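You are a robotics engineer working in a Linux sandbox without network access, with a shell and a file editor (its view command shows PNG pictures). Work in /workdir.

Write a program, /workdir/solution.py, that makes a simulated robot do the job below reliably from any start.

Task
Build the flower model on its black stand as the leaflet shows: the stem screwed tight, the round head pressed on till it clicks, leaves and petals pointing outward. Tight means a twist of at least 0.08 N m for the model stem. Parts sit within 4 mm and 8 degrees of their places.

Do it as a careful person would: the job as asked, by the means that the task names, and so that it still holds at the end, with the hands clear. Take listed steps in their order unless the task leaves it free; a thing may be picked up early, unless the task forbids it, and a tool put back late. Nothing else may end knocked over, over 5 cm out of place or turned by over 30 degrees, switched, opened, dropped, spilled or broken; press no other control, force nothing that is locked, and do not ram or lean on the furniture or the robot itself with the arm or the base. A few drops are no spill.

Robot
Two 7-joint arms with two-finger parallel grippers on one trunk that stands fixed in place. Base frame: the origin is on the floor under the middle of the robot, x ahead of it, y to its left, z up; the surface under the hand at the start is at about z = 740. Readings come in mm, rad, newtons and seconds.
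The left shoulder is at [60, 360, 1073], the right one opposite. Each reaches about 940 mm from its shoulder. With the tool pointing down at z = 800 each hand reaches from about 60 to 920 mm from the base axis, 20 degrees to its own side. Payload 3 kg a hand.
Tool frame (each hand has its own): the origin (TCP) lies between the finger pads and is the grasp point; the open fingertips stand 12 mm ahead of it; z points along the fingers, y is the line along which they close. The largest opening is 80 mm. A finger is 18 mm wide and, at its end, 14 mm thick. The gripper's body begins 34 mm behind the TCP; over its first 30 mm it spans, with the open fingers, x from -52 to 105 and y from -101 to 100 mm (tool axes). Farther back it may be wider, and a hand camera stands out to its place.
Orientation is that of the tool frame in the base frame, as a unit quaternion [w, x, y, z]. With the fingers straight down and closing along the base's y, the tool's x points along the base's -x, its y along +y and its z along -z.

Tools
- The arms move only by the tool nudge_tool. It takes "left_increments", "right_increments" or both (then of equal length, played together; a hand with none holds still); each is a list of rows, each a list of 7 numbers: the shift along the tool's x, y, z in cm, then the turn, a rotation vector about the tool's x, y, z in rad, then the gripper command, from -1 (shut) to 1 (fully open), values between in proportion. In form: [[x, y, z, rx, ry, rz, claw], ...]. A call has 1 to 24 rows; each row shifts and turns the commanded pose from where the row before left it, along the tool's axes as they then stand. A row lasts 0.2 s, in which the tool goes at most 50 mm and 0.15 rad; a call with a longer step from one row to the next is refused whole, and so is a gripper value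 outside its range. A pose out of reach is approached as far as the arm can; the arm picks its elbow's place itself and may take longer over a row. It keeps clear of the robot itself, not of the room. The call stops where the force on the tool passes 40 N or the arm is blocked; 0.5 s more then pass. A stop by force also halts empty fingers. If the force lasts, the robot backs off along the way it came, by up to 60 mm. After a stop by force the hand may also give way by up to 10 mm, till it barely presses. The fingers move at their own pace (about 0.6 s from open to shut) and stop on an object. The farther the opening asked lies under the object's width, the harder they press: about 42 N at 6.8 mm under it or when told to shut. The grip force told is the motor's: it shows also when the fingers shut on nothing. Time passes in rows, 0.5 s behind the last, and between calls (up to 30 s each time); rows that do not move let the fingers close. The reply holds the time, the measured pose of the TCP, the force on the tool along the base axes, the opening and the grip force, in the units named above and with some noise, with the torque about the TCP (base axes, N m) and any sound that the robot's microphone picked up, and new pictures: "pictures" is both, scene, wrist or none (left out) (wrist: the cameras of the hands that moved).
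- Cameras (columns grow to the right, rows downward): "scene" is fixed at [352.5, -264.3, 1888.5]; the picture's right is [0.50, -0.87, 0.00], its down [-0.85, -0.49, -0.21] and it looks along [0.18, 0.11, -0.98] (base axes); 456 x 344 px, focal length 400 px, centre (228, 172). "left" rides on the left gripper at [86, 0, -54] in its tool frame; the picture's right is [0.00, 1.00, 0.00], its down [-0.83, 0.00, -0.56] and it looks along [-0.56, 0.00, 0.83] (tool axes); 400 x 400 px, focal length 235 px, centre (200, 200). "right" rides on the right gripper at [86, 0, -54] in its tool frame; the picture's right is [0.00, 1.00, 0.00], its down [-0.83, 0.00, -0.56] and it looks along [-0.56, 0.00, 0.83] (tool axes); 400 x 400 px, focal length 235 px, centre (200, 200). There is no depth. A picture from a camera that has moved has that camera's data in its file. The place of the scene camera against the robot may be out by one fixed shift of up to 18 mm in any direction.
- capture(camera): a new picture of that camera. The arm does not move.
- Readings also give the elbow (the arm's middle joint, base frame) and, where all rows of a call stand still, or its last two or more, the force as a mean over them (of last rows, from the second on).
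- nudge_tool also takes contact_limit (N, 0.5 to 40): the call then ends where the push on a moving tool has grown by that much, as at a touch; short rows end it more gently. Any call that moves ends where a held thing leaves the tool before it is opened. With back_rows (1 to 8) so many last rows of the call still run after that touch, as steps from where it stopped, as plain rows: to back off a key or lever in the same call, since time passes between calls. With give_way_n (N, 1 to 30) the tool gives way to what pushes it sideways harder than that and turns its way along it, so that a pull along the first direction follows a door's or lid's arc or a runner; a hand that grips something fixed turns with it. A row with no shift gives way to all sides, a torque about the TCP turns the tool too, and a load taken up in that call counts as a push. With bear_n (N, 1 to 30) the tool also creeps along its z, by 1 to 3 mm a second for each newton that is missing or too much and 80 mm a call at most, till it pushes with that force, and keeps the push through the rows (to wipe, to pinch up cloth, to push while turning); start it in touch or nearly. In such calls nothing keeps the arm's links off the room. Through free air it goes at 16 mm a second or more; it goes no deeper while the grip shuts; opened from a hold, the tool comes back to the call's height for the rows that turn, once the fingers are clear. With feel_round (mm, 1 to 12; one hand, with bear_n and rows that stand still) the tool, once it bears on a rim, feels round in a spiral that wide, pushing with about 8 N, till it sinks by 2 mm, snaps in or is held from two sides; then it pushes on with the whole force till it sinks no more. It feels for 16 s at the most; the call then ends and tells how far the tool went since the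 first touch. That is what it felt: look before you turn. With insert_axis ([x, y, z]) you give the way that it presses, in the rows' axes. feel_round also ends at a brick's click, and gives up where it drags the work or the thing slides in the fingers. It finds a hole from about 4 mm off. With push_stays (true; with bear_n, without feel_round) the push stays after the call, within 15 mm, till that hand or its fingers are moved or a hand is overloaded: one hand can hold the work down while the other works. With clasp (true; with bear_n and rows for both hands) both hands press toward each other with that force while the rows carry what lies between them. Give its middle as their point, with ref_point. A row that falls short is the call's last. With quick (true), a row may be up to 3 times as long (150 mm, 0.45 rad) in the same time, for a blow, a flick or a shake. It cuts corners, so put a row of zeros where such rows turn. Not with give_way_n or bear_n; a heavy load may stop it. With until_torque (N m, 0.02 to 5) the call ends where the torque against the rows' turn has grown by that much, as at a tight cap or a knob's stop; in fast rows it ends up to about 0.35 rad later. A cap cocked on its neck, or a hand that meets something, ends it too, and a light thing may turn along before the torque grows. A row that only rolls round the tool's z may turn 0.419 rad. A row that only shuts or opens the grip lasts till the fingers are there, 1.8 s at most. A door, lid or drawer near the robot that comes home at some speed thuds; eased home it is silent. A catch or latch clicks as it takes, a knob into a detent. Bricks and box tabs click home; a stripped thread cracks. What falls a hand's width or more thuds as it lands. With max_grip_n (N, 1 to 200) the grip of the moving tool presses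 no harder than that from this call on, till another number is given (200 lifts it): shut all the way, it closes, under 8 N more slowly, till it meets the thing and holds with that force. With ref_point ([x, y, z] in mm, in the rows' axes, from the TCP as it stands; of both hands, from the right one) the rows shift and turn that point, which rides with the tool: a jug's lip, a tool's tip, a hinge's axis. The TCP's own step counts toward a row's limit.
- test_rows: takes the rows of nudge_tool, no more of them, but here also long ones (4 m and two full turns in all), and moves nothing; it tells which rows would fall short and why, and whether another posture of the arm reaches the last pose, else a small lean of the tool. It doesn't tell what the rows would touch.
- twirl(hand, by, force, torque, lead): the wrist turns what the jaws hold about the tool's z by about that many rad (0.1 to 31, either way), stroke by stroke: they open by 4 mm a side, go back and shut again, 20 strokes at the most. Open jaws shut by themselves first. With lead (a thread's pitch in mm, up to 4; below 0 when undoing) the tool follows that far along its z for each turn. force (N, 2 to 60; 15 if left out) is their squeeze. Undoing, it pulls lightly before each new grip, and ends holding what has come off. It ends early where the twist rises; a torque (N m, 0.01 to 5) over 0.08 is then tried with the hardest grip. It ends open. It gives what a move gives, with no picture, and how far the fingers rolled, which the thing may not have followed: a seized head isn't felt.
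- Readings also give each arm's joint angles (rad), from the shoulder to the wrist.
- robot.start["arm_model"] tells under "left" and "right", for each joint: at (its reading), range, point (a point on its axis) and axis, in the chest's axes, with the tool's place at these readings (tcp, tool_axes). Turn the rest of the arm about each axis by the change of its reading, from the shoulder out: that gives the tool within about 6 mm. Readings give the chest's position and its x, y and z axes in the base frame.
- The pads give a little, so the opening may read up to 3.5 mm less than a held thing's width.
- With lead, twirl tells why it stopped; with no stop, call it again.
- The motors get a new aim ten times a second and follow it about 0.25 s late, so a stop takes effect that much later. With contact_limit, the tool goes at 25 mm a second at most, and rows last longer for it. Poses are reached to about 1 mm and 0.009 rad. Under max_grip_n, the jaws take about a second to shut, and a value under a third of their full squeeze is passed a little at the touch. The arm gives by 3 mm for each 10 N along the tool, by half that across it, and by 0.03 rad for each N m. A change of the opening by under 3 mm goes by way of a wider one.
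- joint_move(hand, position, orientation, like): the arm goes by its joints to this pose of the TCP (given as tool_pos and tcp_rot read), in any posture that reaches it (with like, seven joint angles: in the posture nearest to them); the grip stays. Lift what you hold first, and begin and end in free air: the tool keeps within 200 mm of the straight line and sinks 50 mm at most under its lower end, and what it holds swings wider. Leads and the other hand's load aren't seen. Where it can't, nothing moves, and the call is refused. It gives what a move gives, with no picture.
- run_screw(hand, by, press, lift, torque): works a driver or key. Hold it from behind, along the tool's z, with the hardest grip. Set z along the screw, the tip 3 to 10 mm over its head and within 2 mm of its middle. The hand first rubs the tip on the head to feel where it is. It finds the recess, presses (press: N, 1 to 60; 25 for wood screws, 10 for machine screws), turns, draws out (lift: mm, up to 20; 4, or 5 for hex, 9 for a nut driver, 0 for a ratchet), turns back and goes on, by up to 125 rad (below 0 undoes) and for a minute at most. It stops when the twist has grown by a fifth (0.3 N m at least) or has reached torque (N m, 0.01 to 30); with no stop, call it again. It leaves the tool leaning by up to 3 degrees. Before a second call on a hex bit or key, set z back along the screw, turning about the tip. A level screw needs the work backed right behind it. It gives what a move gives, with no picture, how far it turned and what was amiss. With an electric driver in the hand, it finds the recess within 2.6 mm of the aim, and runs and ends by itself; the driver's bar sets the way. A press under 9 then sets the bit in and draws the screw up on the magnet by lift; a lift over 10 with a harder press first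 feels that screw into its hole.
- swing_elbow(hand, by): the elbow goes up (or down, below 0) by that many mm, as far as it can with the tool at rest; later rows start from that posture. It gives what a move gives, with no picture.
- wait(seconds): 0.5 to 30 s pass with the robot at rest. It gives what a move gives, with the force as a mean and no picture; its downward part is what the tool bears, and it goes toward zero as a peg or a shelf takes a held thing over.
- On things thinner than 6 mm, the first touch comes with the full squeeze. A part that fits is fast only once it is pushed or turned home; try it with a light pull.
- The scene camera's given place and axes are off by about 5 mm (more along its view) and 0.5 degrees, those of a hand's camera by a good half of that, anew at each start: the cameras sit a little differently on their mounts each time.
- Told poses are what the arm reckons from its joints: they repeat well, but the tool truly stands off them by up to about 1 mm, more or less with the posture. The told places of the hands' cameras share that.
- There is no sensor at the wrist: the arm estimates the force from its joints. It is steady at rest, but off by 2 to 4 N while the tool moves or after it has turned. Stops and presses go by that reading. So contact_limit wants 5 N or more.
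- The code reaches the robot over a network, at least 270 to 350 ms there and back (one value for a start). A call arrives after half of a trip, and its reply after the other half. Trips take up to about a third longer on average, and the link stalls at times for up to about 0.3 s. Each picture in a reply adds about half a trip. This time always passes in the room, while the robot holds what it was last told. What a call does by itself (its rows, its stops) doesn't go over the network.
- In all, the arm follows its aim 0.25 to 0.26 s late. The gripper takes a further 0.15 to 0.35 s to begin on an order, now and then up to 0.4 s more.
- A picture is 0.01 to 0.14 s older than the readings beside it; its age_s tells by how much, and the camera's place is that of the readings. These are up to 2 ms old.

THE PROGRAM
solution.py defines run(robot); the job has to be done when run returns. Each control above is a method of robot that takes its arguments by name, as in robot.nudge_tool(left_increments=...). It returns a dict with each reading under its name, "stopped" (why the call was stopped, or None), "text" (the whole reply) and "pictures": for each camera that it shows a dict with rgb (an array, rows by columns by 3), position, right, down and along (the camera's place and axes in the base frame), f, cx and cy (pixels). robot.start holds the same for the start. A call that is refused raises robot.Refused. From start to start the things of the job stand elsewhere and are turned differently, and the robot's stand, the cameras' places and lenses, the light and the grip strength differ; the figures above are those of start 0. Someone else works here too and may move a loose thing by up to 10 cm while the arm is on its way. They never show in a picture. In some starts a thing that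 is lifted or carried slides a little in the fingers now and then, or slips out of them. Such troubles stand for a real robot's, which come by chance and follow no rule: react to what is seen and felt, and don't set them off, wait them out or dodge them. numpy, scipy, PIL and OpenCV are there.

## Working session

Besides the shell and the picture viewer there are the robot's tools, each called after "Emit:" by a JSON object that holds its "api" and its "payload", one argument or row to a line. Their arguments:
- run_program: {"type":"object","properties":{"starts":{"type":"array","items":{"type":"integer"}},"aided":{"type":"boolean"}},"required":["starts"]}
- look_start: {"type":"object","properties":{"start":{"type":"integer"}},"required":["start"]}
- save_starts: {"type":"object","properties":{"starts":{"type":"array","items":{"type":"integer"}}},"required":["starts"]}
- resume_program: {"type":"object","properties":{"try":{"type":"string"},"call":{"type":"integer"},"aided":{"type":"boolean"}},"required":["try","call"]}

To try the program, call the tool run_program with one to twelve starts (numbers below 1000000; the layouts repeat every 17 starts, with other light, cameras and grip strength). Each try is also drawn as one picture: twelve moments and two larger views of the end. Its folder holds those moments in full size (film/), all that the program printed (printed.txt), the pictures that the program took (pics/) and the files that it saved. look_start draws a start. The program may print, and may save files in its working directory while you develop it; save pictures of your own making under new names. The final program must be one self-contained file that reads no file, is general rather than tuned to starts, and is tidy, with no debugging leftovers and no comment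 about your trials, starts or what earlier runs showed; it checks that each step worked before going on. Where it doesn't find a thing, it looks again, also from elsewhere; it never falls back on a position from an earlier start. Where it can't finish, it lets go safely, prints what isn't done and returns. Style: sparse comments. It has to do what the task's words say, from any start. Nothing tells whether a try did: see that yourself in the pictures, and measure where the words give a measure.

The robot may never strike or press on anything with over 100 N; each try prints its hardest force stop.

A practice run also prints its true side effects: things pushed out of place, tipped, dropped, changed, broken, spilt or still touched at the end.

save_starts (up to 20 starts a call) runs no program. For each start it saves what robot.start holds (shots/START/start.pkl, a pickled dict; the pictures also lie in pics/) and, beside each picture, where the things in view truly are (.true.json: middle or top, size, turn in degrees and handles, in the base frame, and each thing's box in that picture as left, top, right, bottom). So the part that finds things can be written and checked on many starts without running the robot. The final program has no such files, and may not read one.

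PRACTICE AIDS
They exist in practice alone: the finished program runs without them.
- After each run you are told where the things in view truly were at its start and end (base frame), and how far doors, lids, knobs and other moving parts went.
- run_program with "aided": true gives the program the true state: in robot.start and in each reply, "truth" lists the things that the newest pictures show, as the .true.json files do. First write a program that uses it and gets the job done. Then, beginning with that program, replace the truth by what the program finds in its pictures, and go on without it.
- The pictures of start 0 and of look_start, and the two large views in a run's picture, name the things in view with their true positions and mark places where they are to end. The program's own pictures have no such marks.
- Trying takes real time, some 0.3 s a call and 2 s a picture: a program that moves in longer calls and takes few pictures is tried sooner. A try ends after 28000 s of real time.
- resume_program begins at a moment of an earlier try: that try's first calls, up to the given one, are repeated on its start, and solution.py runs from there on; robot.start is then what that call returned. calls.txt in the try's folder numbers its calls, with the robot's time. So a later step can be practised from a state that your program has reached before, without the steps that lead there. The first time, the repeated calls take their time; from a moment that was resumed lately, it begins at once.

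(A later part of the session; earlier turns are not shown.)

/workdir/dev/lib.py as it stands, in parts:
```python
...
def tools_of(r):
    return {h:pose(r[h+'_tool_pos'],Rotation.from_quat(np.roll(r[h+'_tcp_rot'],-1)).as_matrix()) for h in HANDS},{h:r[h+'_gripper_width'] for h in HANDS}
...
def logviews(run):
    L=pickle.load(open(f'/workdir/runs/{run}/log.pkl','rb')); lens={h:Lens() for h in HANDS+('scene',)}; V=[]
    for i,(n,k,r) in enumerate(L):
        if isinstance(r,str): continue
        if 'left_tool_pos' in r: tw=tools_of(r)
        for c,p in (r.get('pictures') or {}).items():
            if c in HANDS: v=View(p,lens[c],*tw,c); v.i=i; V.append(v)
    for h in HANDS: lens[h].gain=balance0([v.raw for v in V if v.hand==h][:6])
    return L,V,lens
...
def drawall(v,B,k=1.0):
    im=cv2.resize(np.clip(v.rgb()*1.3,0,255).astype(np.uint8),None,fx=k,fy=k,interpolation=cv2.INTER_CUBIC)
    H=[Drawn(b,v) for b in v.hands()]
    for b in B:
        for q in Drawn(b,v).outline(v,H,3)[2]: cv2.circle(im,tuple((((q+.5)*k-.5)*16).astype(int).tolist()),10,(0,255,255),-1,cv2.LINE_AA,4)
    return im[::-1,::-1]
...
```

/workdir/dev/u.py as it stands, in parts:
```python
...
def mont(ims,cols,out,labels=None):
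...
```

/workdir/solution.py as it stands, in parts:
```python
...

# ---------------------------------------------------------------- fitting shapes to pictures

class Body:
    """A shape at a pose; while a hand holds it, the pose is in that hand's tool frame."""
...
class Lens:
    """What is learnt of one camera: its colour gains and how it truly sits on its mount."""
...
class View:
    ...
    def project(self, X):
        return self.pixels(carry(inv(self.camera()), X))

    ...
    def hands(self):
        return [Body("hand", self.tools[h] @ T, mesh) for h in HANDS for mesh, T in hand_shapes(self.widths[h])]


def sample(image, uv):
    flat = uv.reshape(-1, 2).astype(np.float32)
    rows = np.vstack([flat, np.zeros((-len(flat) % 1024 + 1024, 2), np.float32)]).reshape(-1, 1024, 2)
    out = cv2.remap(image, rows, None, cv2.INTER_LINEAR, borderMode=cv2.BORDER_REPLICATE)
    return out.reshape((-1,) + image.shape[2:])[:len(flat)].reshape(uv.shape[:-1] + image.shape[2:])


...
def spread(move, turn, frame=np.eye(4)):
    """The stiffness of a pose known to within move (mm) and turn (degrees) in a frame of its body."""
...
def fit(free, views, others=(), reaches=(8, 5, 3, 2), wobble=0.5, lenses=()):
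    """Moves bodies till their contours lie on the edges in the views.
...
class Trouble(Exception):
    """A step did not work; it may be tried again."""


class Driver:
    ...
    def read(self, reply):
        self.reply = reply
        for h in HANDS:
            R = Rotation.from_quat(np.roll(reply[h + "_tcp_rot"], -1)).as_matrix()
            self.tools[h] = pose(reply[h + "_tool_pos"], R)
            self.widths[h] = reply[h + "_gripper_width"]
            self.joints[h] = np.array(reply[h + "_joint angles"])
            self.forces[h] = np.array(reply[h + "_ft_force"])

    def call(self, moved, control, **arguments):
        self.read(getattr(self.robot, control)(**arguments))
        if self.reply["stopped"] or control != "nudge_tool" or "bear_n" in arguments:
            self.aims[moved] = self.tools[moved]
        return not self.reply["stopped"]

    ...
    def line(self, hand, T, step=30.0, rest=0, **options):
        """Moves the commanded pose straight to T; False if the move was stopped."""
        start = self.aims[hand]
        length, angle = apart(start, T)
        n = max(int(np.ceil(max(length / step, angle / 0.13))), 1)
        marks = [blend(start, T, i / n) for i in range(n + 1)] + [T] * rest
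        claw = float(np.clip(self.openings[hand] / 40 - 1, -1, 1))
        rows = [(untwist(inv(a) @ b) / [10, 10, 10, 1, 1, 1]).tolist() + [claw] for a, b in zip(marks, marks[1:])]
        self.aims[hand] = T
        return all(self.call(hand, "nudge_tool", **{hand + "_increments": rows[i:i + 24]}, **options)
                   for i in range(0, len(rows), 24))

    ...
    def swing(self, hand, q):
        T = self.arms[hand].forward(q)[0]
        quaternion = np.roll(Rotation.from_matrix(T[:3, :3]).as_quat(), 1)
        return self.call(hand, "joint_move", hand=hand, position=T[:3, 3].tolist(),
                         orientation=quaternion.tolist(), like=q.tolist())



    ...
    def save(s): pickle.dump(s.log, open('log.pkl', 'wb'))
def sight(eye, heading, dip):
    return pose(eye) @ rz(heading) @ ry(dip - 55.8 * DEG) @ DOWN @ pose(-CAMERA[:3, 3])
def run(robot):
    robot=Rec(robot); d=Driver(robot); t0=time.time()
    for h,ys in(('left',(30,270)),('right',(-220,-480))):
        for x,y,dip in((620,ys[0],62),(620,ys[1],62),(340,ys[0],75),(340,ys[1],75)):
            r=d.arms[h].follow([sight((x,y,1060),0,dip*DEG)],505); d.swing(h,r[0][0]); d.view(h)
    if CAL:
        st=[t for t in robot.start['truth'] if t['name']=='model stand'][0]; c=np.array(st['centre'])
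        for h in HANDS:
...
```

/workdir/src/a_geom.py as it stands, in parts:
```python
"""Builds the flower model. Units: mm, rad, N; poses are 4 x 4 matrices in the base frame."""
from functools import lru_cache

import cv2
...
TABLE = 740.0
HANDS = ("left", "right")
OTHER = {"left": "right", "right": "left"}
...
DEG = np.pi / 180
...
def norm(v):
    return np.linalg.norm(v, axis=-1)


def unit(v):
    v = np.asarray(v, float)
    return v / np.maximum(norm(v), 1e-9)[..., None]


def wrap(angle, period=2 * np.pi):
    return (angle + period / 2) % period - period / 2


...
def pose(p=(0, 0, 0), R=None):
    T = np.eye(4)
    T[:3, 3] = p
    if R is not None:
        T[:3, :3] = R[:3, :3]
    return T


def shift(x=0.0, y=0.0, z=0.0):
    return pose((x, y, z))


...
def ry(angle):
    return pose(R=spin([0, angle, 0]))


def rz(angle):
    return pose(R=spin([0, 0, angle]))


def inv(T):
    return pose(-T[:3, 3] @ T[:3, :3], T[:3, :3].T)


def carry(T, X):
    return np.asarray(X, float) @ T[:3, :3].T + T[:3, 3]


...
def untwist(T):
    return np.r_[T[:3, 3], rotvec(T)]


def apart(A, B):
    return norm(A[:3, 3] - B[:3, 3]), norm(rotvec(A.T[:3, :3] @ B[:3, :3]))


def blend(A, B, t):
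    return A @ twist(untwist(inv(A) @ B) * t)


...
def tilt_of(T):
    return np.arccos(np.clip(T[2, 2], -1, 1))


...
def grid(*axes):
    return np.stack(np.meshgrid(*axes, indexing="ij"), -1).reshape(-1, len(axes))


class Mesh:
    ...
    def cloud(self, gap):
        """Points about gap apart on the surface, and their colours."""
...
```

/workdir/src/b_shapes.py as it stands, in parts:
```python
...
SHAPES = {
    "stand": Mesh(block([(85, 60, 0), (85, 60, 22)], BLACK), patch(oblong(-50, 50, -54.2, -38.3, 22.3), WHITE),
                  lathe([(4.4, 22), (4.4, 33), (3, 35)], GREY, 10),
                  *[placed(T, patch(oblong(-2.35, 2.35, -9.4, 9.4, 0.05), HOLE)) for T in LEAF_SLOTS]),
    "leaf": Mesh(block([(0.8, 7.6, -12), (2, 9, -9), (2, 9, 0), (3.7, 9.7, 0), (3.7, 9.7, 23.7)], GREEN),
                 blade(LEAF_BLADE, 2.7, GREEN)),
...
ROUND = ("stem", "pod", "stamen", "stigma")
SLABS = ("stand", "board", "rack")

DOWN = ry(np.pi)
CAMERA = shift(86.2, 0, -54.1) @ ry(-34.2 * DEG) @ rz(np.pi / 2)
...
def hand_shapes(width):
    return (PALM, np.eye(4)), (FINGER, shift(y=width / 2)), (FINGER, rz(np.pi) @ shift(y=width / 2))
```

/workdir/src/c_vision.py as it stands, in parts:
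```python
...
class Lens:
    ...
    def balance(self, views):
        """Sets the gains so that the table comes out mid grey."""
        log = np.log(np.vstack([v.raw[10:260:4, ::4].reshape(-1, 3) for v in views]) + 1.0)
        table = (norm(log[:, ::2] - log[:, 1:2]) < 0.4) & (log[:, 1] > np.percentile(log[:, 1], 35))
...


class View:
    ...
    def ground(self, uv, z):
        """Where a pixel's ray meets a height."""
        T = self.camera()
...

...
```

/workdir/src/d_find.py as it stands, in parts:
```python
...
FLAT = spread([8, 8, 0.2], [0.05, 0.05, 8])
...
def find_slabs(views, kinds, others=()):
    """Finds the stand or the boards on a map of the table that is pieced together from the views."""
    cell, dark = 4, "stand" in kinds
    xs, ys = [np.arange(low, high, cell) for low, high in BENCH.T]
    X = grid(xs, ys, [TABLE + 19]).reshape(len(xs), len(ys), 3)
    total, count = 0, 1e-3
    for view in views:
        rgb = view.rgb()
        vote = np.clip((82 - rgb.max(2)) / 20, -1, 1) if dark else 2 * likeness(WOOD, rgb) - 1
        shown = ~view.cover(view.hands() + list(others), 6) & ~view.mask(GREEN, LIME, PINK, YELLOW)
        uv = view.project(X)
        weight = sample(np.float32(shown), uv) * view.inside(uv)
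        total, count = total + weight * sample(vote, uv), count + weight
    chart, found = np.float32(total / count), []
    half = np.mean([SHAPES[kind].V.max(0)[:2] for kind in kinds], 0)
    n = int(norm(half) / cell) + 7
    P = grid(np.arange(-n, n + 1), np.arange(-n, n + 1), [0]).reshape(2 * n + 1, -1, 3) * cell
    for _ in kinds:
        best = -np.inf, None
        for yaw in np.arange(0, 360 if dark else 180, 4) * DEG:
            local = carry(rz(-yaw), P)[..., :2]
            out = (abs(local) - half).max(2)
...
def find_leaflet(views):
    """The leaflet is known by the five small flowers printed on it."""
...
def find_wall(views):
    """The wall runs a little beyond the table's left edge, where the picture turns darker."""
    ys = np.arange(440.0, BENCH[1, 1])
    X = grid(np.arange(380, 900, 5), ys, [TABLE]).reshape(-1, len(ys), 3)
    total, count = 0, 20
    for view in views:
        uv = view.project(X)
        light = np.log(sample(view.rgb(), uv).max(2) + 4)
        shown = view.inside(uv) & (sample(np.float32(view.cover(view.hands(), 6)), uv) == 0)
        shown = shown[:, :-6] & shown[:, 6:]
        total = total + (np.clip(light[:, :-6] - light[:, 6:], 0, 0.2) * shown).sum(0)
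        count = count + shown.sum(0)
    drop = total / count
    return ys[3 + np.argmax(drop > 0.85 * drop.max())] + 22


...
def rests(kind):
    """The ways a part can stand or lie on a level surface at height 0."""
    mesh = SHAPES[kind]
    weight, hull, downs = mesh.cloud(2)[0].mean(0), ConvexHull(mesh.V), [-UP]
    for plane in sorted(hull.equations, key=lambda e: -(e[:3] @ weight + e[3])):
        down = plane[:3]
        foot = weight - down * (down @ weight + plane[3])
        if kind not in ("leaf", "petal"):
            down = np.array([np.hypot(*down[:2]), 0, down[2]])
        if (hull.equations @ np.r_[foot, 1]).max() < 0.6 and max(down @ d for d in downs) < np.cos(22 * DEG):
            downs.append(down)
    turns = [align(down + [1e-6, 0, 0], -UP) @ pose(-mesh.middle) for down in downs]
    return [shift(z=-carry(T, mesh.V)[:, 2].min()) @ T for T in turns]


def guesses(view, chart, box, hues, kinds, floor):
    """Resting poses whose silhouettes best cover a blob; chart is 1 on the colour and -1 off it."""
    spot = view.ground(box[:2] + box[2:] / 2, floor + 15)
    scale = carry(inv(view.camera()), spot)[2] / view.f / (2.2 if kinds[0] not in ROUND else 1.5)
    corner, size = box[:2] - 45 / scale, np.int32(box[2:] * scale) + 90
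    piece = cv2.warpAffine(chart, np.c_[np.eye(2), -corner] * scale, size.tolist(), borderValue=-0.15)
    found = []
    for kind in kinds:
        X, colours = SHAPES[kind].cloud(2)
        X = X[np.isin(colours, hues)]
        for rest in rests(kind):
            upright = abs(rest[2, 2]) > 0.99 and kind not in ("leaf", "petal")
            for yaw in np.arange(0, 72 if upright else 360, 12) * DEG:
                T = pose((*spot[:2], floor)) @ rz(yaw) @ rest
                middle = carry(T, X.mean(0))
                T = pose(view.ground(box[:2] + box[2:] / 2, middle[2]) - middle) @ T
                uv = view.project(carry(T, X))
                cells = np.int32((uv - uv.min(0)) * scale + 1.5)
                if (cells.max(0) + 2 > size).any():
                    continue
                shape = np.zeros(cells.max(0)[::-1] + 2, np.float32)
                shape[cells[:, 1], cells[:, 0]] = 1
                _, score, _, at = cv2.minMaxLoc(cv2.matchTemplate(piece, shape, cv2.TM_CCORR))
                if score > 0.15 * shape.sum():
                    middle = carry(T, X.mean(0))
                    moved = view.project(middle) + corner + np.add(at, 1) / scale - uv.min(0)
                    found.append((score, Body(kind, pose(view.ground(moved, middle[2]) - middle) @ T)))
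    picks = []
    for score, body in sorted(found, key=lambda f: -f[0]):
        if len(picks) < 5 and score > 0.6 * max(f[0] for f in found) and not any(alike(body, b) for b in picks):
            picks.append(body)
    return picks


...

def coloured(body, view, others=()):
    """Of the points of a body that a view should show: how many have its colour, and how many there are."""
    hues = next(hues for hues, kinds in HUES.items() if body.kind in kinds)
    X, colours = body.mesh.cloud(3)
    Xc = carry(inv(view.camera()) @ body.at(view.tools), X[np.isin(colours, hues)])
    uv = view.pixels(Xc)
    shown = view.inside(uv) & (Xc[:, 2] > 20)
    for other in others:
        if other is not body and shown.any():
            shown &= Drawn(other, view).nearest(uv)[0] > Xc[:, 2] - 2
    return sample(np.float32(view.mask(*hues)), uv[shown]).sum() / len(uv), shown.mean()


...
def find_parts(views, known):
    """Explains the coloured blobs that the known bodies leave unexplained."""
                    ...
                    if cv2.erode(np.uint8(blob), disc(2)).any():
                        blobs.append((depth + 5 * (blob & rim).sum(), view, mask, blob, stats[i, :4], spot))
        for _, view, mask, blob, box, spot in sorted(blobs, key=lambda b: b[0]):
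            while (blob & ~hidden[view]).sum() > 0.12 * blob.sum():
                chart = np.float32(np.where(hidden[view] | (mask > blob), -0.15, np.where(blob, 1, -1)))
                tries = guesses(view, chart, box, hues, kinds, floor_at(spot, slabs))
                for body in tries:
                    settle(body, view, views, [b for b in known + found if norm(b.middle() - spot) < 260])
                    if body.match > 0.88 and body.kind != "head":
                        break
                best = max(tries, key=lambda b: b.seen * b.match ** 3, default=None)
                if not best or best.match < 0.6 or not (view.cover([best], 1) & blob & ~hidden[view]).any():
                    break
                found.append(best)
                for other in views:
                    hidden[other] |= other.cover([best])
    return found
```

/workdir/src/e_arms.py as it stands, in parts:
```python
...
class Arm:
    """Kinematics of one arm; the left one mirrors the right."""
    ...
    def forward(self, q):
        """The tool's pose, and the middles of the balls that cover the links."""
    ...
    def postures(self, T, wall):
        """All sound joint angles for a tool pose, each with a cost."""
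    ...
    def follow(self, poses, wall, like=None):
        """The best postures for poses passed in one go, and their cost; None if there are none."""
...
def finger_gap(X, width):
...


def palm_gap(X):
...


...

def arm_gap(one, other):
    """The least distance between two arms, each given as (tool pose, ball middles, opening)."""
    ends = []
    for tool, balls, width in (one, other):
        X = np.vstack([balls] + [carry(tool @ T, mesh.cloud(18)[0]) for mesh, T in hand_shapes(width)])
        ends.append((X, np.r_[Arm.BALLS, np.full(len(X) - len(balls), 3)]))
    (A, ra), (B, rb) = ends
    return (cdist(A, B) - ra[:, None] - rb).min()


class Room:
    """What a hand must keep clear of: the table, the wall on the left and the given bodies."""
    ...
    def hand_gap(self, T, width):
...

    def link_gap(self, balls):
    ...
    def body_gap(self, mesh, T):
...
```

```bash
cd /workdir && python3 - <<'E'
p='src/d_find.py'; s=open(p).read()
a=s.index('    found = []\n    for kind in kinds:\n        X, colours'); b=s.index('def coloured')
s=s[:a]+'''    found = []
    for kind in kinds:
        X, colours = SHAPES[kind].cloud(2)
        X = X[np.isin(colours, hues)]
        for rest in rests(kind):
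            upright, turned = abs(rest[2, 2]) > 0.99 and kind not in BLADED, []
            for yaw in np.arange(0, 72 if upright else 360, 12) * DEG:
                T = pose((*spot[:2], floor)) @ rz(yaw) @ rest
                middle = view.ground(box[:2] + box[2:] / 2, carry(T, X.mean(0))[2])
                T = pose(middle - carry(T, X.mean(0))) @ T
                uv = view.project(carry(T, X))
                cells = np.int32((uv - uv.min(0)) * scale + 1.5)
                if (cells.max(0) + 2 <= size).all():
                    shape = np.zeros(cells.max(0)[::-1] + 2, np.float32)
                    shape[cells[:, 1], cells[:, 0]] = 1
                    _, score, _, at = cv2.minMaxLoc(cv2.matchTemplate(piece, shape, cv2.TM_CCORR))
                    moved = view.ground(view.project(middle) + corner + np.add(at, 1) / scale - uv.min(0), middle[2])
                    if score > 0.15 * shape.sum():
                        turned.append((score, yaw, Body(kind, pose(moved - middle) @ T)))
            turned.sort(key=lambda t: -t[0])
            found += turned[:1] + [t for t in turned if abs(wrap(t[1] - turned[0][1])) > 1.5][:1]
    found.sort(key=lambda t: -t[0])
    return [body for score, _, body in found[:7] if score > 0.6 * found[0][0]]


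'''+s[b:]
s=s.replace('if body.match > 0.88 and body.kind != "head":','if body.match > 0.9 and body.kind in BLADED and len(body.tally) > 1:')
s=s.replace('if kind not in ("leaf", "petal"):','if kind not in BLADED:')
open(p,'w').write(s)
p='src/b_shapes.py'; s=open(p).read()
s=s.replace('SLABS = (','BLADED = ("leaf", "petal")\nSLABS = (')
s=s.rstrip()+'''


def sight(eye, heading, dip):
    """The tool pose that puts the hand's camera at eye, looking along heading and down by dip."""
    return pose(eye) @ rz(heading) @ ry(dip - 55.8 * DEG) @ DOWN @ pose(-CAMERA[:3, 3])


'''
open(p,'w').write(s)
E
cat > src/f_robot.py <<'E'
# ---------------------------------------------------------------- driving the robot

class Trouble(Exception):
    """A step did not work; it may be tried again."""


class Driver:
    """Keeps the readings and what is known of the room, and moves the arms through it."""

    def __init__(self, robot):
        self.robot = robot
        self.arms = {h: Arm(h, robot.start) for h in HANDS}
        self.lenses = {h: Lens() for h in HANDS}
        self.tools, self.widths, self.joints, self.forces = {}, {}, {}, {}
        self.read(robot.start)
        self.openings = dict(self.widths)
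        self.fixtures, self.loose, self.built, self.held = [], [], [], {}
        self.wall = self.arms["left"].shoulder[1] + 145

    def read(self, reply):
        self.reply = reply
        for h in HANDS:
            R = Rotation.from_quat(np.roll(reply[h + "_tcp_rot"], -1)).as_matrix()
            self.tools[h] = pose(reply[h + "_tool_pos"], R)
            self.widths[h] = reply[h + "_gripper_width"]
            self.joints[h] = np.array(reply[h + "_joint angles"])
            self.forces[h] = np.array(reply[h + "_ft_force"])

    def call(self, control, **arguments):
        self.read(getattr(self.robot, control)(**arguments))
        return not self.reply["stopped"]

    def view(self, hand):
        picture = self.robot.capture(camera=hand)["pictures"][hand]
        return View(picture, self.lenses[hand], self.tools, self.widths, hand)

    def line(self, hand, T, step=30.0, rest=0, **options):
        """Moves the tool straight to T; False if the move was stopped."""
        start = self.tools[hand]
        length, angle = apart(start, T)
        n = max(int(np.ceil(max(length / step, angle / 0.12))), 1)
        marks = [blend(start, T, i / n) for i in range(n + 1)] + [T] * rest
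        claw = float(np.clip(self.openings[hand] / 40 - 1, -1, 1))
        rows = [np.round(untwist(inv(a) @ b) / [10, 10, 10, 1, 1, 1], 6).tolist() + [claw]
                for a, b in zip(marks, marks[1:])]
        return all(self.call("nudge_tool", **{hand + "_increments": rows[i:i + 24]}, **options)
                   for i in range(0, len(rows), 24))

    def stay(self, hand, **options):
        return self.line(hand, self.tools[hand], **options)

    def jaws(self, hand, opening, **options):
        self.openings[hand] = opening
        return self.stay(hand, **options)

    def swing(self, hand, q):
        T = self.arms[hand].forward(q)[0]
        quaternion = np.roll(Rotation.from_matrix(T[:3, :3]).as_quat(), 1)
        return self.call("joint_move", hand=hand, position=T[:3, 3].tolist(),
                         orientation=quaternion.tolist(), like=q.tolist())

    def things(self):
        return self.fixtures + self.built + self.loose

    def room(self, *without):
        return Room([b for b in self.things() if b not in without], self.wall)

    def limb(self, hand, q=None):
        return *self.arms[hand].forward(self.joints[hand] if q is None else q), self.widths[hand]

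    def gap(self, hand, q, room):
        """How far an arm in a posture, with what it holds, is from the room and the other arm."""
        tool, balls, width = limb = self.limb(hand, q)
        gaps = [room.hand_gap(tool, width), room.link_gap(balls), arm_gap(limb, self.limb(OTHER[hand])) - 15]
        if hand in self.held:
            gaps.append(room.body_gap(self.held[hand].mesh, tool @ self.held[hand].T))
        return min(gaps)

    def home(self, hand):
        arm = self.arms[hand]
        return arm.follow([pose((340, arm.shoulder[1] - 40, TABLE + 330)) @ DOWN], self.wall)[0][0]

    def routes(self, hand, goal):
        """Clear chains of postures to a goal, the shortest first."""
        arm, room = self.arms[hand], self.room()
        gap = lru_cache(None)(lambda q: self.gap(hand, np.array(q), room))

        @lru_cache(None)
        def clear(a, b):
            need = max(min(gap(a), gap(b), 22) - 3, min(gap(starts[0][0]) - 1, 2))
            steps = np.linspace(a, b, int(norm(np.subtract(a, b) * [1, 1, 1, 1, 0.5, 0.5, 0.3]) / 0.06) + 3)[1:]
            return all(gap(tuple(q)) >= need for q in [*steps[::4], *steps])

        def raised(q):
            chains = [[tuple(q)]]
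            for back, up in ((0, 70), (20, 150), (90, 90), (100, 230)):
                found = arm.follow([shift(-back, 0, up) @ arm.forward(q)[0]], self.wall, q)
                chains += [[tuple(q), tuple(found[0][0])]] if found else []
            return chains

        starts = raised(self.joints[hand])
        ways = [a + via + b[::-1] for a in starts for b in raised(goal) for via in ([], [tuple(self.home(hand))])]
        for way in sorted(ways, key=lambda w: norm(np.diff(w, axis=0)).sum() + 0.4 * len(w)):
            if all(clear(a, b) for a, b in zip(way, way[1:])):
                yield np.array(way[1:])

    def go(self, hand, goal, ask_way=True):
        """Takes an arm to a posture; the other arm makes way if it must."""
        if norm(goal - self.joints[hand]) < 0.02:
            return
        refused = 0
        for way in self.routes(hand, goal):
            for i, q in enumerate(way):
                try:
                    if not self.swing(hand, q):
                        raise Trouble(f"the {hand} arm was stopped: {self.reply['stopped']}")
                except self.robot.Refused:
                    refused += 1
                    break
            else:
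                return
            if i or refused > 5:
                break
        if not ask_way:
            raise Trouble(f"the {hand} arm finds no way")
        self.park(OTHER[hand])
        self.go(hand, goal, False)

    def park(self, hand):
        self.go(hand, self.home(hand), False)


E
cat > src/g_plan.py <<'E'
# ---------------------------------------------------------------- choosing grips

Grip = namedtuple("Grip", "T width cost final")
Stop = namedtuple("Stop", "cost hand grip T q what")

ENTRY = {"leaf": 12, "stem": 13, "sepal": 30, "head": 14, "pod": 24, "petal": 12, "stamen": 11, "stigma": 11}
HOVER = 60


@lru_cache(None)
def grips(kind):
    """Tool poses in a part's frame, the best first; a final grip serves for fitting the part."""
    flips, across = (0, 180), (60, 75, 90, 105, 120)
    families = {  # height on the part, how far ahead of the TCP, width, leans, turns, cost, final
        "leaf": [(19, 3.5, 19.4, range(-50, 31, 10), flips, 0, True), (24, 3.5, 19.4, range(-60, 31, 10), flips, 1, True),
                 (-6, 6, 18, range(-200, -89, 20), flips, 2, False)],
        "petal": [(20, 3.5, 13.4, range(-40, 31, 10), flips, 0, True), (24, 3.5, 13.4, range(-60, 31, 10), flips, 0.5, True),
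                  (26, 3.5, 13.4, range(-5, 16, 5), flips, 1.2, True), (-6, 6, 12, range(-200, -89, 20), flips, 2, False)],
        "stem": [(74, 3.5, 18, [0], [0], 0, True), (36, 3.5, 18, (45, *across, 135), flips, 1, False)],
        "sepal": [(16.5, 3.5, 26, [0], range(0, 72, 18), 0, True)],
        "head": [(12, 3.5, 13.8, [0], range(0, 72, 18), 0, True), (15, 3.5, 13.8, [20], flips, 1, True)],
        "pod": [(20, 3.5, 26.8, [0, 20, 40, 55], flips, 0, True), (29, 3.5, 26.8, [0], [0], 2, True),
                (9, 3.5, 26.8, (90, 120, 150, 180), flips, 2, False)],
        "stamen": [(58, 3.5, 12, [0, 20], flips, 0, True), (24, 8, 5.2, across, flips, 2, False)],
        "stigma": [(45, 3.5, 17.8, [0, 20], flips, 0, True), (17, 7, 6.8, (*across, 86), flips, 1, False)],
    }
    found = []
    for z, ahead, width, leans, turns, cost, final in families[kind]:
        for lean, turn in grid(leans, turns) * DEG:
            T = shift(z=z) @ ry(lean) @ rz(turn) @ DOWN @ shift(z=-ahead)
            X = carry(inv(T), SHAPES[kind].cloud(2)[0])
            if palm_gap(X) > 2 and finger_gap(X, width) > -0.5:
                found.append(Grip(T, width, cost + final * lean ** 2, final))
    return sorted(found, key=lambda g: g.cost)


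def spins(kind):
    """The turns about its axis that leave a part looking the same."""
    return [rz(a * DEG) for a in range(0, 360, 18 if kind in ROUND else 360 if kind in BLADED else 72)]


def levelled(part):
    """A round part's pose, turned about its axis till its y is level."""
    return part.T @ rz(np.arctan2(part.T[2, 1], part.T[2, 0])) if part.kind in ROUND else part.T


def tightness(gap):
    return np.inf if gap < 0.7 else 2.5 / min(gap, 8) - 2.5 / 8


class Planner:
    """Finds where to take a part, where to pass it from hand to hand if need be, and where to fit it."""

    def __init__(self, driver, kind):
        self.arms, self.wall, self.kind = driver.arms, driver.wall, kind
        self.room, self.room_without = driver.room(), lru_cache(None)(driver.room)

    def best(self, hand, grip, places, price):
        """The cheapest stop over places (what, pose) and the part's spins."""
        options, best = [], Stop(np.inf, *[None] * 5)
        for what, place in places:
            for S in spins(self.kind):
                T = place @ S @ grip.T
                lean = tilt_of(T @ DOWN)
                costs = self.arms[hand].postures(T, self.wall)[1] if lean < 1.15 else []
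                if len(costs):
                    options.append((costs.min(), lean ** 2, T, what))
        for least, lean, T, what in sorted(options, key=lambda o: o[0] + o[1]):
            if least + lean >= best.cost:
                break
            gap, path = price(grip, T, what)
            found = gap > 0 and self.arms[hand].follow(path, self.wall)
            if found and self.room.link_gap(self.arms[hand].forward(found[0][1])[1]) > 5:
                cost = found[1] + lean + tightness(gap)
                best = min(best, Stop(cost, hand, grip, T, found[0][0], what), key=lambda s: s.cost)
        return best

    def taking(self, grip, T, part):
        room, opening = self.room_without(part), grip.width + 10
        gap = min(room.hand_gap(T @ shift(z=-d), opening) for d in (0, 20, HOVER))
        own = min(finger_gap(carry(inv(grip.T @ shift(z=-d)), part.mesh.cloud(3)[0]), opening) for d in (12, 24, 36))
        return min(gap, 2 * own), [T @ shift(z=-HOVER), T, shift(z=50) @ T]

    def fitting(self, grip, T, seat):
        above = shift(z=ENTRY[self.kind] + 45) @ T
        path = [above, T, T @ shift(z=-45)]
        return min(self.room.hand_gap(P, grip.width + 7) for P in path + [shift(z=20) @ T]), path

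    def passing(self, giver, given, taken):
        """Stops for both hands at which one takes the part from the other in mid air."""
        taker, best = OTHER[giver], (np.inf, None, None)
        part = SHAPES[self.kind].cloud(3)[0]
        if min(finger_gap(carry(inv(g.T @ shift(z=-d)), part), g.width + 10) for g in (given, taken) for d in (15, 30)) < 2:
            return best
        for S in [np.eye(4)] + [rz(np.pi)] * (self.kind in ROUND):
            A, B = given.T, S @ taken.T
            if A[:3, 2] @ B[:3, 2] > 0.35 or hands_gap(inv(A) @ B, given.width, taken.width) < 3:
                continue
            y = unit(A[:3, 2] - B[:3, 2]) * (1 if giver == "right" else -1)
            z = -unit(A[:3, 2] + B[:3, 2] + 1e-3 * A[:3, 0])
            for x, side, height, yaw, pitch in grid([400, 540], [0, -200], [230, 330], [0, -0.6, 0.6], [0, -0.6]):
                H = shift(x, side, TABLE + height) @ rz(yaw) @ ry(pitch) @ pose(R=np.array([np.cross(y, z), y, z]))
                stops = []
                for hand, grip, T in ((giver, given, H @ A), (taker, taken, H @ B)):
                    found = self.arms[hand].follow([T, T @ shift(z=-HOVER)], self.wall)
                    if found:
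                        stops.append(Stop(found[1], hand, grip, T, found[0][hand == taker], found[0][0]))
                cost = sum(s.cost for s in stops) + height / 500
                if len(stops) == 2 and cost < best[0]:
                    limbs = [self.arms[s.hand].forward(s.what) for s in stops]
                    gaps = [min(self.room.hand_gap(T, 40), self.room.link_gap(balls)) for T, balls in limbs]
                    links = (cdist(limbs[0][1], limbs[1][1]) - Arm.BALLS - Arm.BALLS[:, None]).min()
                    if min(*gaps, links, self.room.body_gap(SHAPES[self.kind], H)) > 30:
                        best = cost, *stops
        return best

    def plan(self, parts, seats):
        """The stops from taking one of the parts to fitting it in one of the seats, or None."""
        all_grips = grips(self.kind)
        holds = [(hand, i) for i in range(len(all_grips)) for hand in HANDS]
        lying, seats = [(part, levelled(part)) for part in parts], list(enumerate(seats))
        take = lru_cache(None)(lambda hand, i: self.best(hand, all_grips[i], lying, self.taking))
        put = lru_cache(None)(lambda hand, i: self.best(hand, all_grips[i], seats * all_grips[i].final, self.fitting))
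        give = lru_cache(None)(lambda hand, i, j: self.passing(hand, all_grips[i], all_grips[j]))
        order = count()
        queue = [(all_grips[i].cost, next(order), [(hand, i)], [], False) for hand, i in holds]
        reached = set()
        while queue:
            cost, _, chain, stops, priced = heappop(queue)
            if not chain:
                return stops
            hand, i = chain[-1]
            if (hand, i) in reached:
                continue
            if not priced:
                extra, *more = give(*chain[-2], i) if stops else (take(hand, i).cost, take(hand, i))
                following = [(cost + extra, chain, stops + more, True)]
            else:
                reached.add((hand, i))
                following = [(cost + put(hand, i).cost, [], stops + [put(hand, i)], True)]
                following += [(cost + 4 + grip.cost, chain + [(OTHER[hand], j)], stops, False)
                              for j, grip in enumerate(all_grips) if len(chain) < 3 and grip.final != all_grips[i].final]
            for cost, *rest in following:
                if np.isfinite(cost):
                    heappush(queue, (cost, next(order), *rest))
        return None


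E
python3 - <<'E'
p='/workdir/src/a_geom.py'; s=open(p).read()
s=s.replace("from functools import lru_cache\n","from collections import namedtuple\nfrom functools import lru_cache\nfrom heapq import heappop, heappush\nfrom itertools import count\n")
open(p,'w').write(s)
p='/workdir/src/e_arms.py'; s=open(p).read()
s=s.replace('''def arm_gap(one, other):''','''def hands_gap(T, width, other_width):
    """The least distance between two hands that hold one part; T is the second in the first's frame."""
    X = np.vstack([carry(T @ P, mesh.cloud(4)[0]) for mesh, P in hand_shapes(other_width)])
    return min(palm_gap(X), finger_gap(X, width), finger_gap(X, other_width))


def arm_gap(one, other):''')
open(p,'w').write(s)
p='/workdir/src/d_find.py'; s=open(p).read()
s=s.replace("total, count = 0, 1e-3","total, number = 0, 1e-3").replace("total, count = total + weight * sample(vote, uv), count + weight","total, number = total + weight * sample(vote, uv), number + weight").replace("total / count","total / number").replace("total, count = 0, 20","total, number = 0, 20").replace("count = count + shown","number = number + shown")
open(p,'w').write(s)
E
cat > src/h_survey.py <<'E'
# ---------------------------------------------------------------- looking round

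NEEDED = {"leaf": 2, "stem": 1, "sepal": 1, "head": 1, "pod": 1, "petal": 5, "stamen": 5, "stigma": 1}


class Surveyor(Driver):
    """Finds the things on the table and how the cameras sit on the hands."""

    def look(self, hand, T):
        """A view from a tool pose; none if the arm cannot get there."""
        found = self.arms[hand].follow([T], self.wall)
        if not found or found[1] > 2.5 or self.room().hand_gap(T, 80) < 25:
            return []
        try:
            self.go(hand, found[0][0])
        except Trouble:
            return []
        return [self.view(hand)]

    def sweep(self, turn=0):
        """Views of the whole table; each turn looks from other places."""
        views, ahead, rise = [], (0, -70, 50)[turn % 3], (0, 30, 70)[turn % 3]
        for hand, inner, outer in (("left", 30, 280), ("right", -210, -480)):
            for x, y, dip in ((420, inner, 74), (600, inner, 64), (510, (inner + outer) / 2, 70),
                              (600, outer, 64), (420, outer, 74)):
                views += self.look(hand, sight((x + ahead, y - rise, TABLE + 330 + rise), 0, dip * DEG))
        return views

    def circle(self, hand, middle):
        """Views of a point from several sides."""
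        views = []
        for heading in np.array([-135, -70, 0, 70, 135]) * DEG:
            along = (rz(heading) @ ry(56 * DEG))[:3, 0]
            views += self.look(hand, sight(middle - 240 * along, heading, 56 * DEG))
        self.park(hand)
        return views

    def survey(self):
        views = [View(self.robot.start["pictures"][h], self.lenses[h], self.tools, self.widths, h) for h in HANDS]
        for turn in range(3):
            views += self.sweep(turn)
            for hand in HANDS:
                self.lenses[hand].balance([v for v in views if v.hand == hand])
            self.fixtures = find_leaflet(views)
            self.built = find_slabs(views, ["stand"], self.fixtures)
            if self.built and self.fixtures:
                break
        if not self.built:
            raise Trouble("the stand was not found")
        self.wall = find_wall(views)
        self.fixtures += find_slabs(views, ["board", "rack"], self.fixtures)
        slabs = {b: FLAT for b in self.things() if b.kind in SLABS}
        fit(slabs, views, self.things(), (6, 4, 3), 0.3, self.lenses.values())
        self.loose = find_parts(views, self.things())
        note(self, "first")
        for hand in HANDS:
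            views += self.circle(hand, self.built[0].middle())
        free = slabs | {part: spread(4, 5) for part in self.loose}
        fit(free, views, self.things(), (6, 4, 2), 0.3, self.lenses.values())
        note(self, "calibrated")


E
cat > dev/rec.py <<'E'
import pickle, time, traceback
np.set_printoptions(precision=2, suppress=True, linewidth=200)
class Rec:
    def __init__(s, robot):
        s._r = robot; s.start = robot.start; s.Refused = robot.Refused; s.log = [('start', {}, robot.start)]; s.states = []
    def __getattr__(s, name):
        def f(**k):
            try: r = getattr(s._r, name)(**k)
            except s.Refused as e:
                s.log.append((name, k, str(e))); print('REFUSED', len(s.log) - 1, name, e); raise
            s.log.append((name, k, r))
            if r.get('stopped'): print('   STOP', len(s.log) - 1, r['stopped'][:150])
            for key in r:
                if 'sound' in key or 'heard' in key: print('   SOUND', len(s.log) - 1, key, r[key])
            return r
        return f
    def save(s): pickle.dump(s.log, open('log.pkl', 'wb')); pickle.dump(s.states, open('states.pkl', 'wb'))
def state_of(d):
    f=lambda L:[(b.kind,b.T.tolist(),b.hand) for b in L]
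    return dict(fixtures=f(d.fixtures),loose=f(d.loose),built=f(d.built),held=f(d.held.values()),wall=float(d.wall),openings={h:float(x) for h,x in d.openings.items()},lenses={h:(l.gain.tolist(),l.T.tolist()) for h,l in d.lenses.items()})
def restore(d,S):
    f=lambda L:[Body(k,np.array(T),hand=h) for k,T,h in L]
    d.fixtures,d.loose,d.built=f(S['fixtures']),f(S['loose']),f(S['built']); d.held={b.hand:b for b in f(S['held'])}; d.wall=S['wall']; d.openings=dict(S['openings'])
    for h,(g,T) in S['lenses'].items(): d.lenses[h].gain=np.float32(g); d.lenses[h].T=np.array(T)
def note(d,*what):
    n=len(d.robot.log)-1; text=' '.join('%.2f'%w if isinstance(w,(float,np.floating)) else str(w) for w in what)
    d.robot.states.append((n,text,state_of(d)))
    with open('notes.txt','a') as f: f.write('%d %.0fs %s\n'%(n,d.reply['time'],text))
E
cat > tmp/run_survey.py <<'E'
def run(robot):
    robot=Rec(robot); d=Surveyor(robot)
    try: d.survey()
    except Exception: traceback.print_exc()
    robot.save(); print({k:sum(b.kind==k for b in d.loose)-n for k,n in NEEDED.items() if sum(b.kind==k for b in d.loose)!=n})
E
(cat src/*.py dev/rec.py tmp/run_survey.py) > solution.py; python3 -c "import solution"
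```

```text
(no output)
```

Emit:
{"api": "run_program", "payload": {
  "starts": [19]
}}

```text
start 19: the program ran to its end; ended at 57 s after 30 calls; force stops 0; side effects: none; picture: runs/006_start19/film.png
truly, at the start (base frame, mm): model stand middle [782.0, -17.0, 757.0], turned 0.0 degrees; model leaf middle [846.0, 369.0, 743.0], turned 69.0 degrees; model leaf middle [838.0, 116.0, 743.0], turned 94.0 degrees; sepal ring middle [853.0, -360.0, 766.0], turned 148.0 degrees; seed pod middle [531.0, -193.0, 760.0], turned 154.0 degrees; model petal middle [574.0, 269.0, 753.0], turned -27.0 degrees; model petal middle [505.0, -40.0, 744.0], turned -22.0 degrees; model petal middle [574.0, 406.0, 744.0], turned 73.0 degrees; model petal middle [646.0, 128.0, 753.0], turned -5.0 degrees; model petal middle [738.0, -138.0, 744.0], turned 0.0 degrees; model stamen middle [693.0, -302.0, 787.0], turned -95.0 degrees; model stamen middle [689.0, -346.0, 787.0], turned -95.0 degrees; model stamen middle [685.0, -390.0, 787.0], turned -95.0 degrees; model stamen middle [681.0, -434.0, 787.0], turned -95.0 degrees; model stamen middle [677.0, -478.0, 787.0], turned -95.0 degrees; model stigma middle [445.0, -228.0, 748.0], turned 42.0 degrees
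truly, at the end (base frame, mm): model stand middle [782.0, -17.0, 757.0], turned 0.0 degrees; model leaf middle [838.0, 116.0, 743.0], turned 94.0 degrees; sepal ring middle [853.0, -360.0, 766.0], turned 148.0 degrees; seed pod middle [531.0, -193.0, 760.0], turned 154.0 degrees; model petal middle [574.0, 269.0, 753.0], turned -27.0 degrees; model petal middle [505.0, -40.0, 744.0], turned -22.0 degrees; model petal middle [574.0, 406.0, 744.0], turned 73.0 degrees; model petal middle [646.0, 128.0, 753.0], turned -5.0 degrees; model petal middle [738.0, -138.0, 744.0], turned 0.0 degrees; model stamen middle [693.0, -302.0, 787.0], turned -95.0 degrees; model stamen middle [689.0, -346.0, 787.0], turned -95.0 degrees; model stamen middle [685.0, -390.0, 787.0], turned -95.0 degrees; model stamen middle [681.0, -434.0, 787.0], turned -95.0 degrees; model stamen middle [677.0, -478.0, 787.0], turned -95.0 degrees; model stigma middle [445.0, -228.0, 748.0], turned 42.0 degrees; model stem middle [722.0, -202.0, 794.0], turned 143.0 degrees
{}
```

```bash
cd /workdir && cat runs/006_start19/notes.txt; cat runs/006_start19/calls.txt | tr '\n' ';'; cat >> dev/lib.py <<'E'
exec(open('/workdir/dev/rec.py').read())
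class NoRobot:
    class Refused(Exception): pass
    def __init__(s,start): s.start=start; s.log=[0]; s.states=[]
def offline(run,text='calibrated',cls=None,n=None):
    L=pickle.load(open(f'/workdir/runs/{run}/log.pkl','rb')); S=pickle.load(open(f'/workdir/runs/{run}/states.pkl','rb'))
    m,_,st=[s for s in S if s[0]<=n][-1] if n else [s for s in S if s[1].startswith(text)][0]
    d=(cls or Surveyor)(NoRobot(L[0][2])); restore(d,st); d.V={}; d.L=L
    for i,(nm,k,r) in enumerate(L):
        if isinstance(r,str): continue
        if 'left_tool_pos' in r:
            tw=tools_of(r)
            if i<=m: d.read(r)
        for c,p in (r.get('pictures') or {}).items():
            if c in HANDS: d.V[i if i else -HANDS.index(c)]=View(p,d.lenses[c],*tw,c)
    return d
E
cat > tmp/a.py <<'E'
import sys; sys.path.insert(0,'dev')
from lib import *
d=offline('006_start19'); print(d.wall,' '.join(map(desc,d.things())))
for h in HANDS: x=untwist(d.lenses[h].T); print(x[:3],x[3:]/DEG)
mont([drawall(v,d.things()) for v in d.V.values()],4,'tmp/a.png',list(d.V))
E
python3 tmp/a.py
```

```text
20 24s first
30 57s calibrated
1 1.3 s joint_move;2 1.7 s capture;3 4.0 s joint_move;4 4.3 s capture;5 6.5 s joint_move;6 6.8 s capture;7 8.3 s joint_move;8 8.7 s capture;9 11.2 s joint_move;10 11.5 s capture;11 14.4 s joint_move;12 14.7 s capture;13 16.9 s joint_move;14 17.3 s capture;15 19.2 s joint_move;16 19.5 s capture;17 21.3 s joint_move;18 21.7 s capture;19 24.0 s joint_move;20 24.4 s capture;21 38.2 s joint_move;22 38.5 s capture;23 41.4 s joint_move;24 41.7 s capture;25 46.0 s joint_move;26 48.8 s joint_move;27 49.1 s capture;28 52.1 s joint_move;29 52.5 s capture;30 56.6 s joint_move;542.0 leaflet(1033,-186,872 y1 t0 m0.00/0) rack(690,211,748 y0 t0 m0.00/0) board(758,-420,749 y175 t0 m0.00/0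) stand(782,-17,758 y-0 t0 m0.00/0) pod(531,-194,759 y-5 t0 m0.00/0) stem(722,-203,793 y57 t0 m0.00/0) leaf(839,117,741 y95 t28 m0.00/0) leaf(847,372,742 y70 t28 m0.00/0) sepal(853,-356,765 y41 t0 m0.00/0) petal(574,408,743 y72 t37 m0.00/0) petal(574,271,752 y-27 t28 m0.00/0) petal(505,-39,742 y-22 t37 m0.00/0) petal(646,129,752 y-4 t28 m0.00/0) petal(738,-138,743 y0 t37 m0.00/0) head(765,-599,767 y-4 t0 m0.00/0) stamen(678,-479,787 y26 t1 m0.00/0) stamen(681,-435,787 y55 t1 m0.00/0) stamen(685,-391,787 y17 t0 m0.00/0) stamen(689,-347,787 y46 t0 m0.00/0) stamen(693,-304,787 y62 t1 m0.00/0) stigma(444,-229,747 y8 t85 m0.00/0)
[ 1.38 -1.1   0.73] [0.07 0.08 0.42]
[ 0.82  0.85 -3.24] [-0.04 -0.17  0.57]
```

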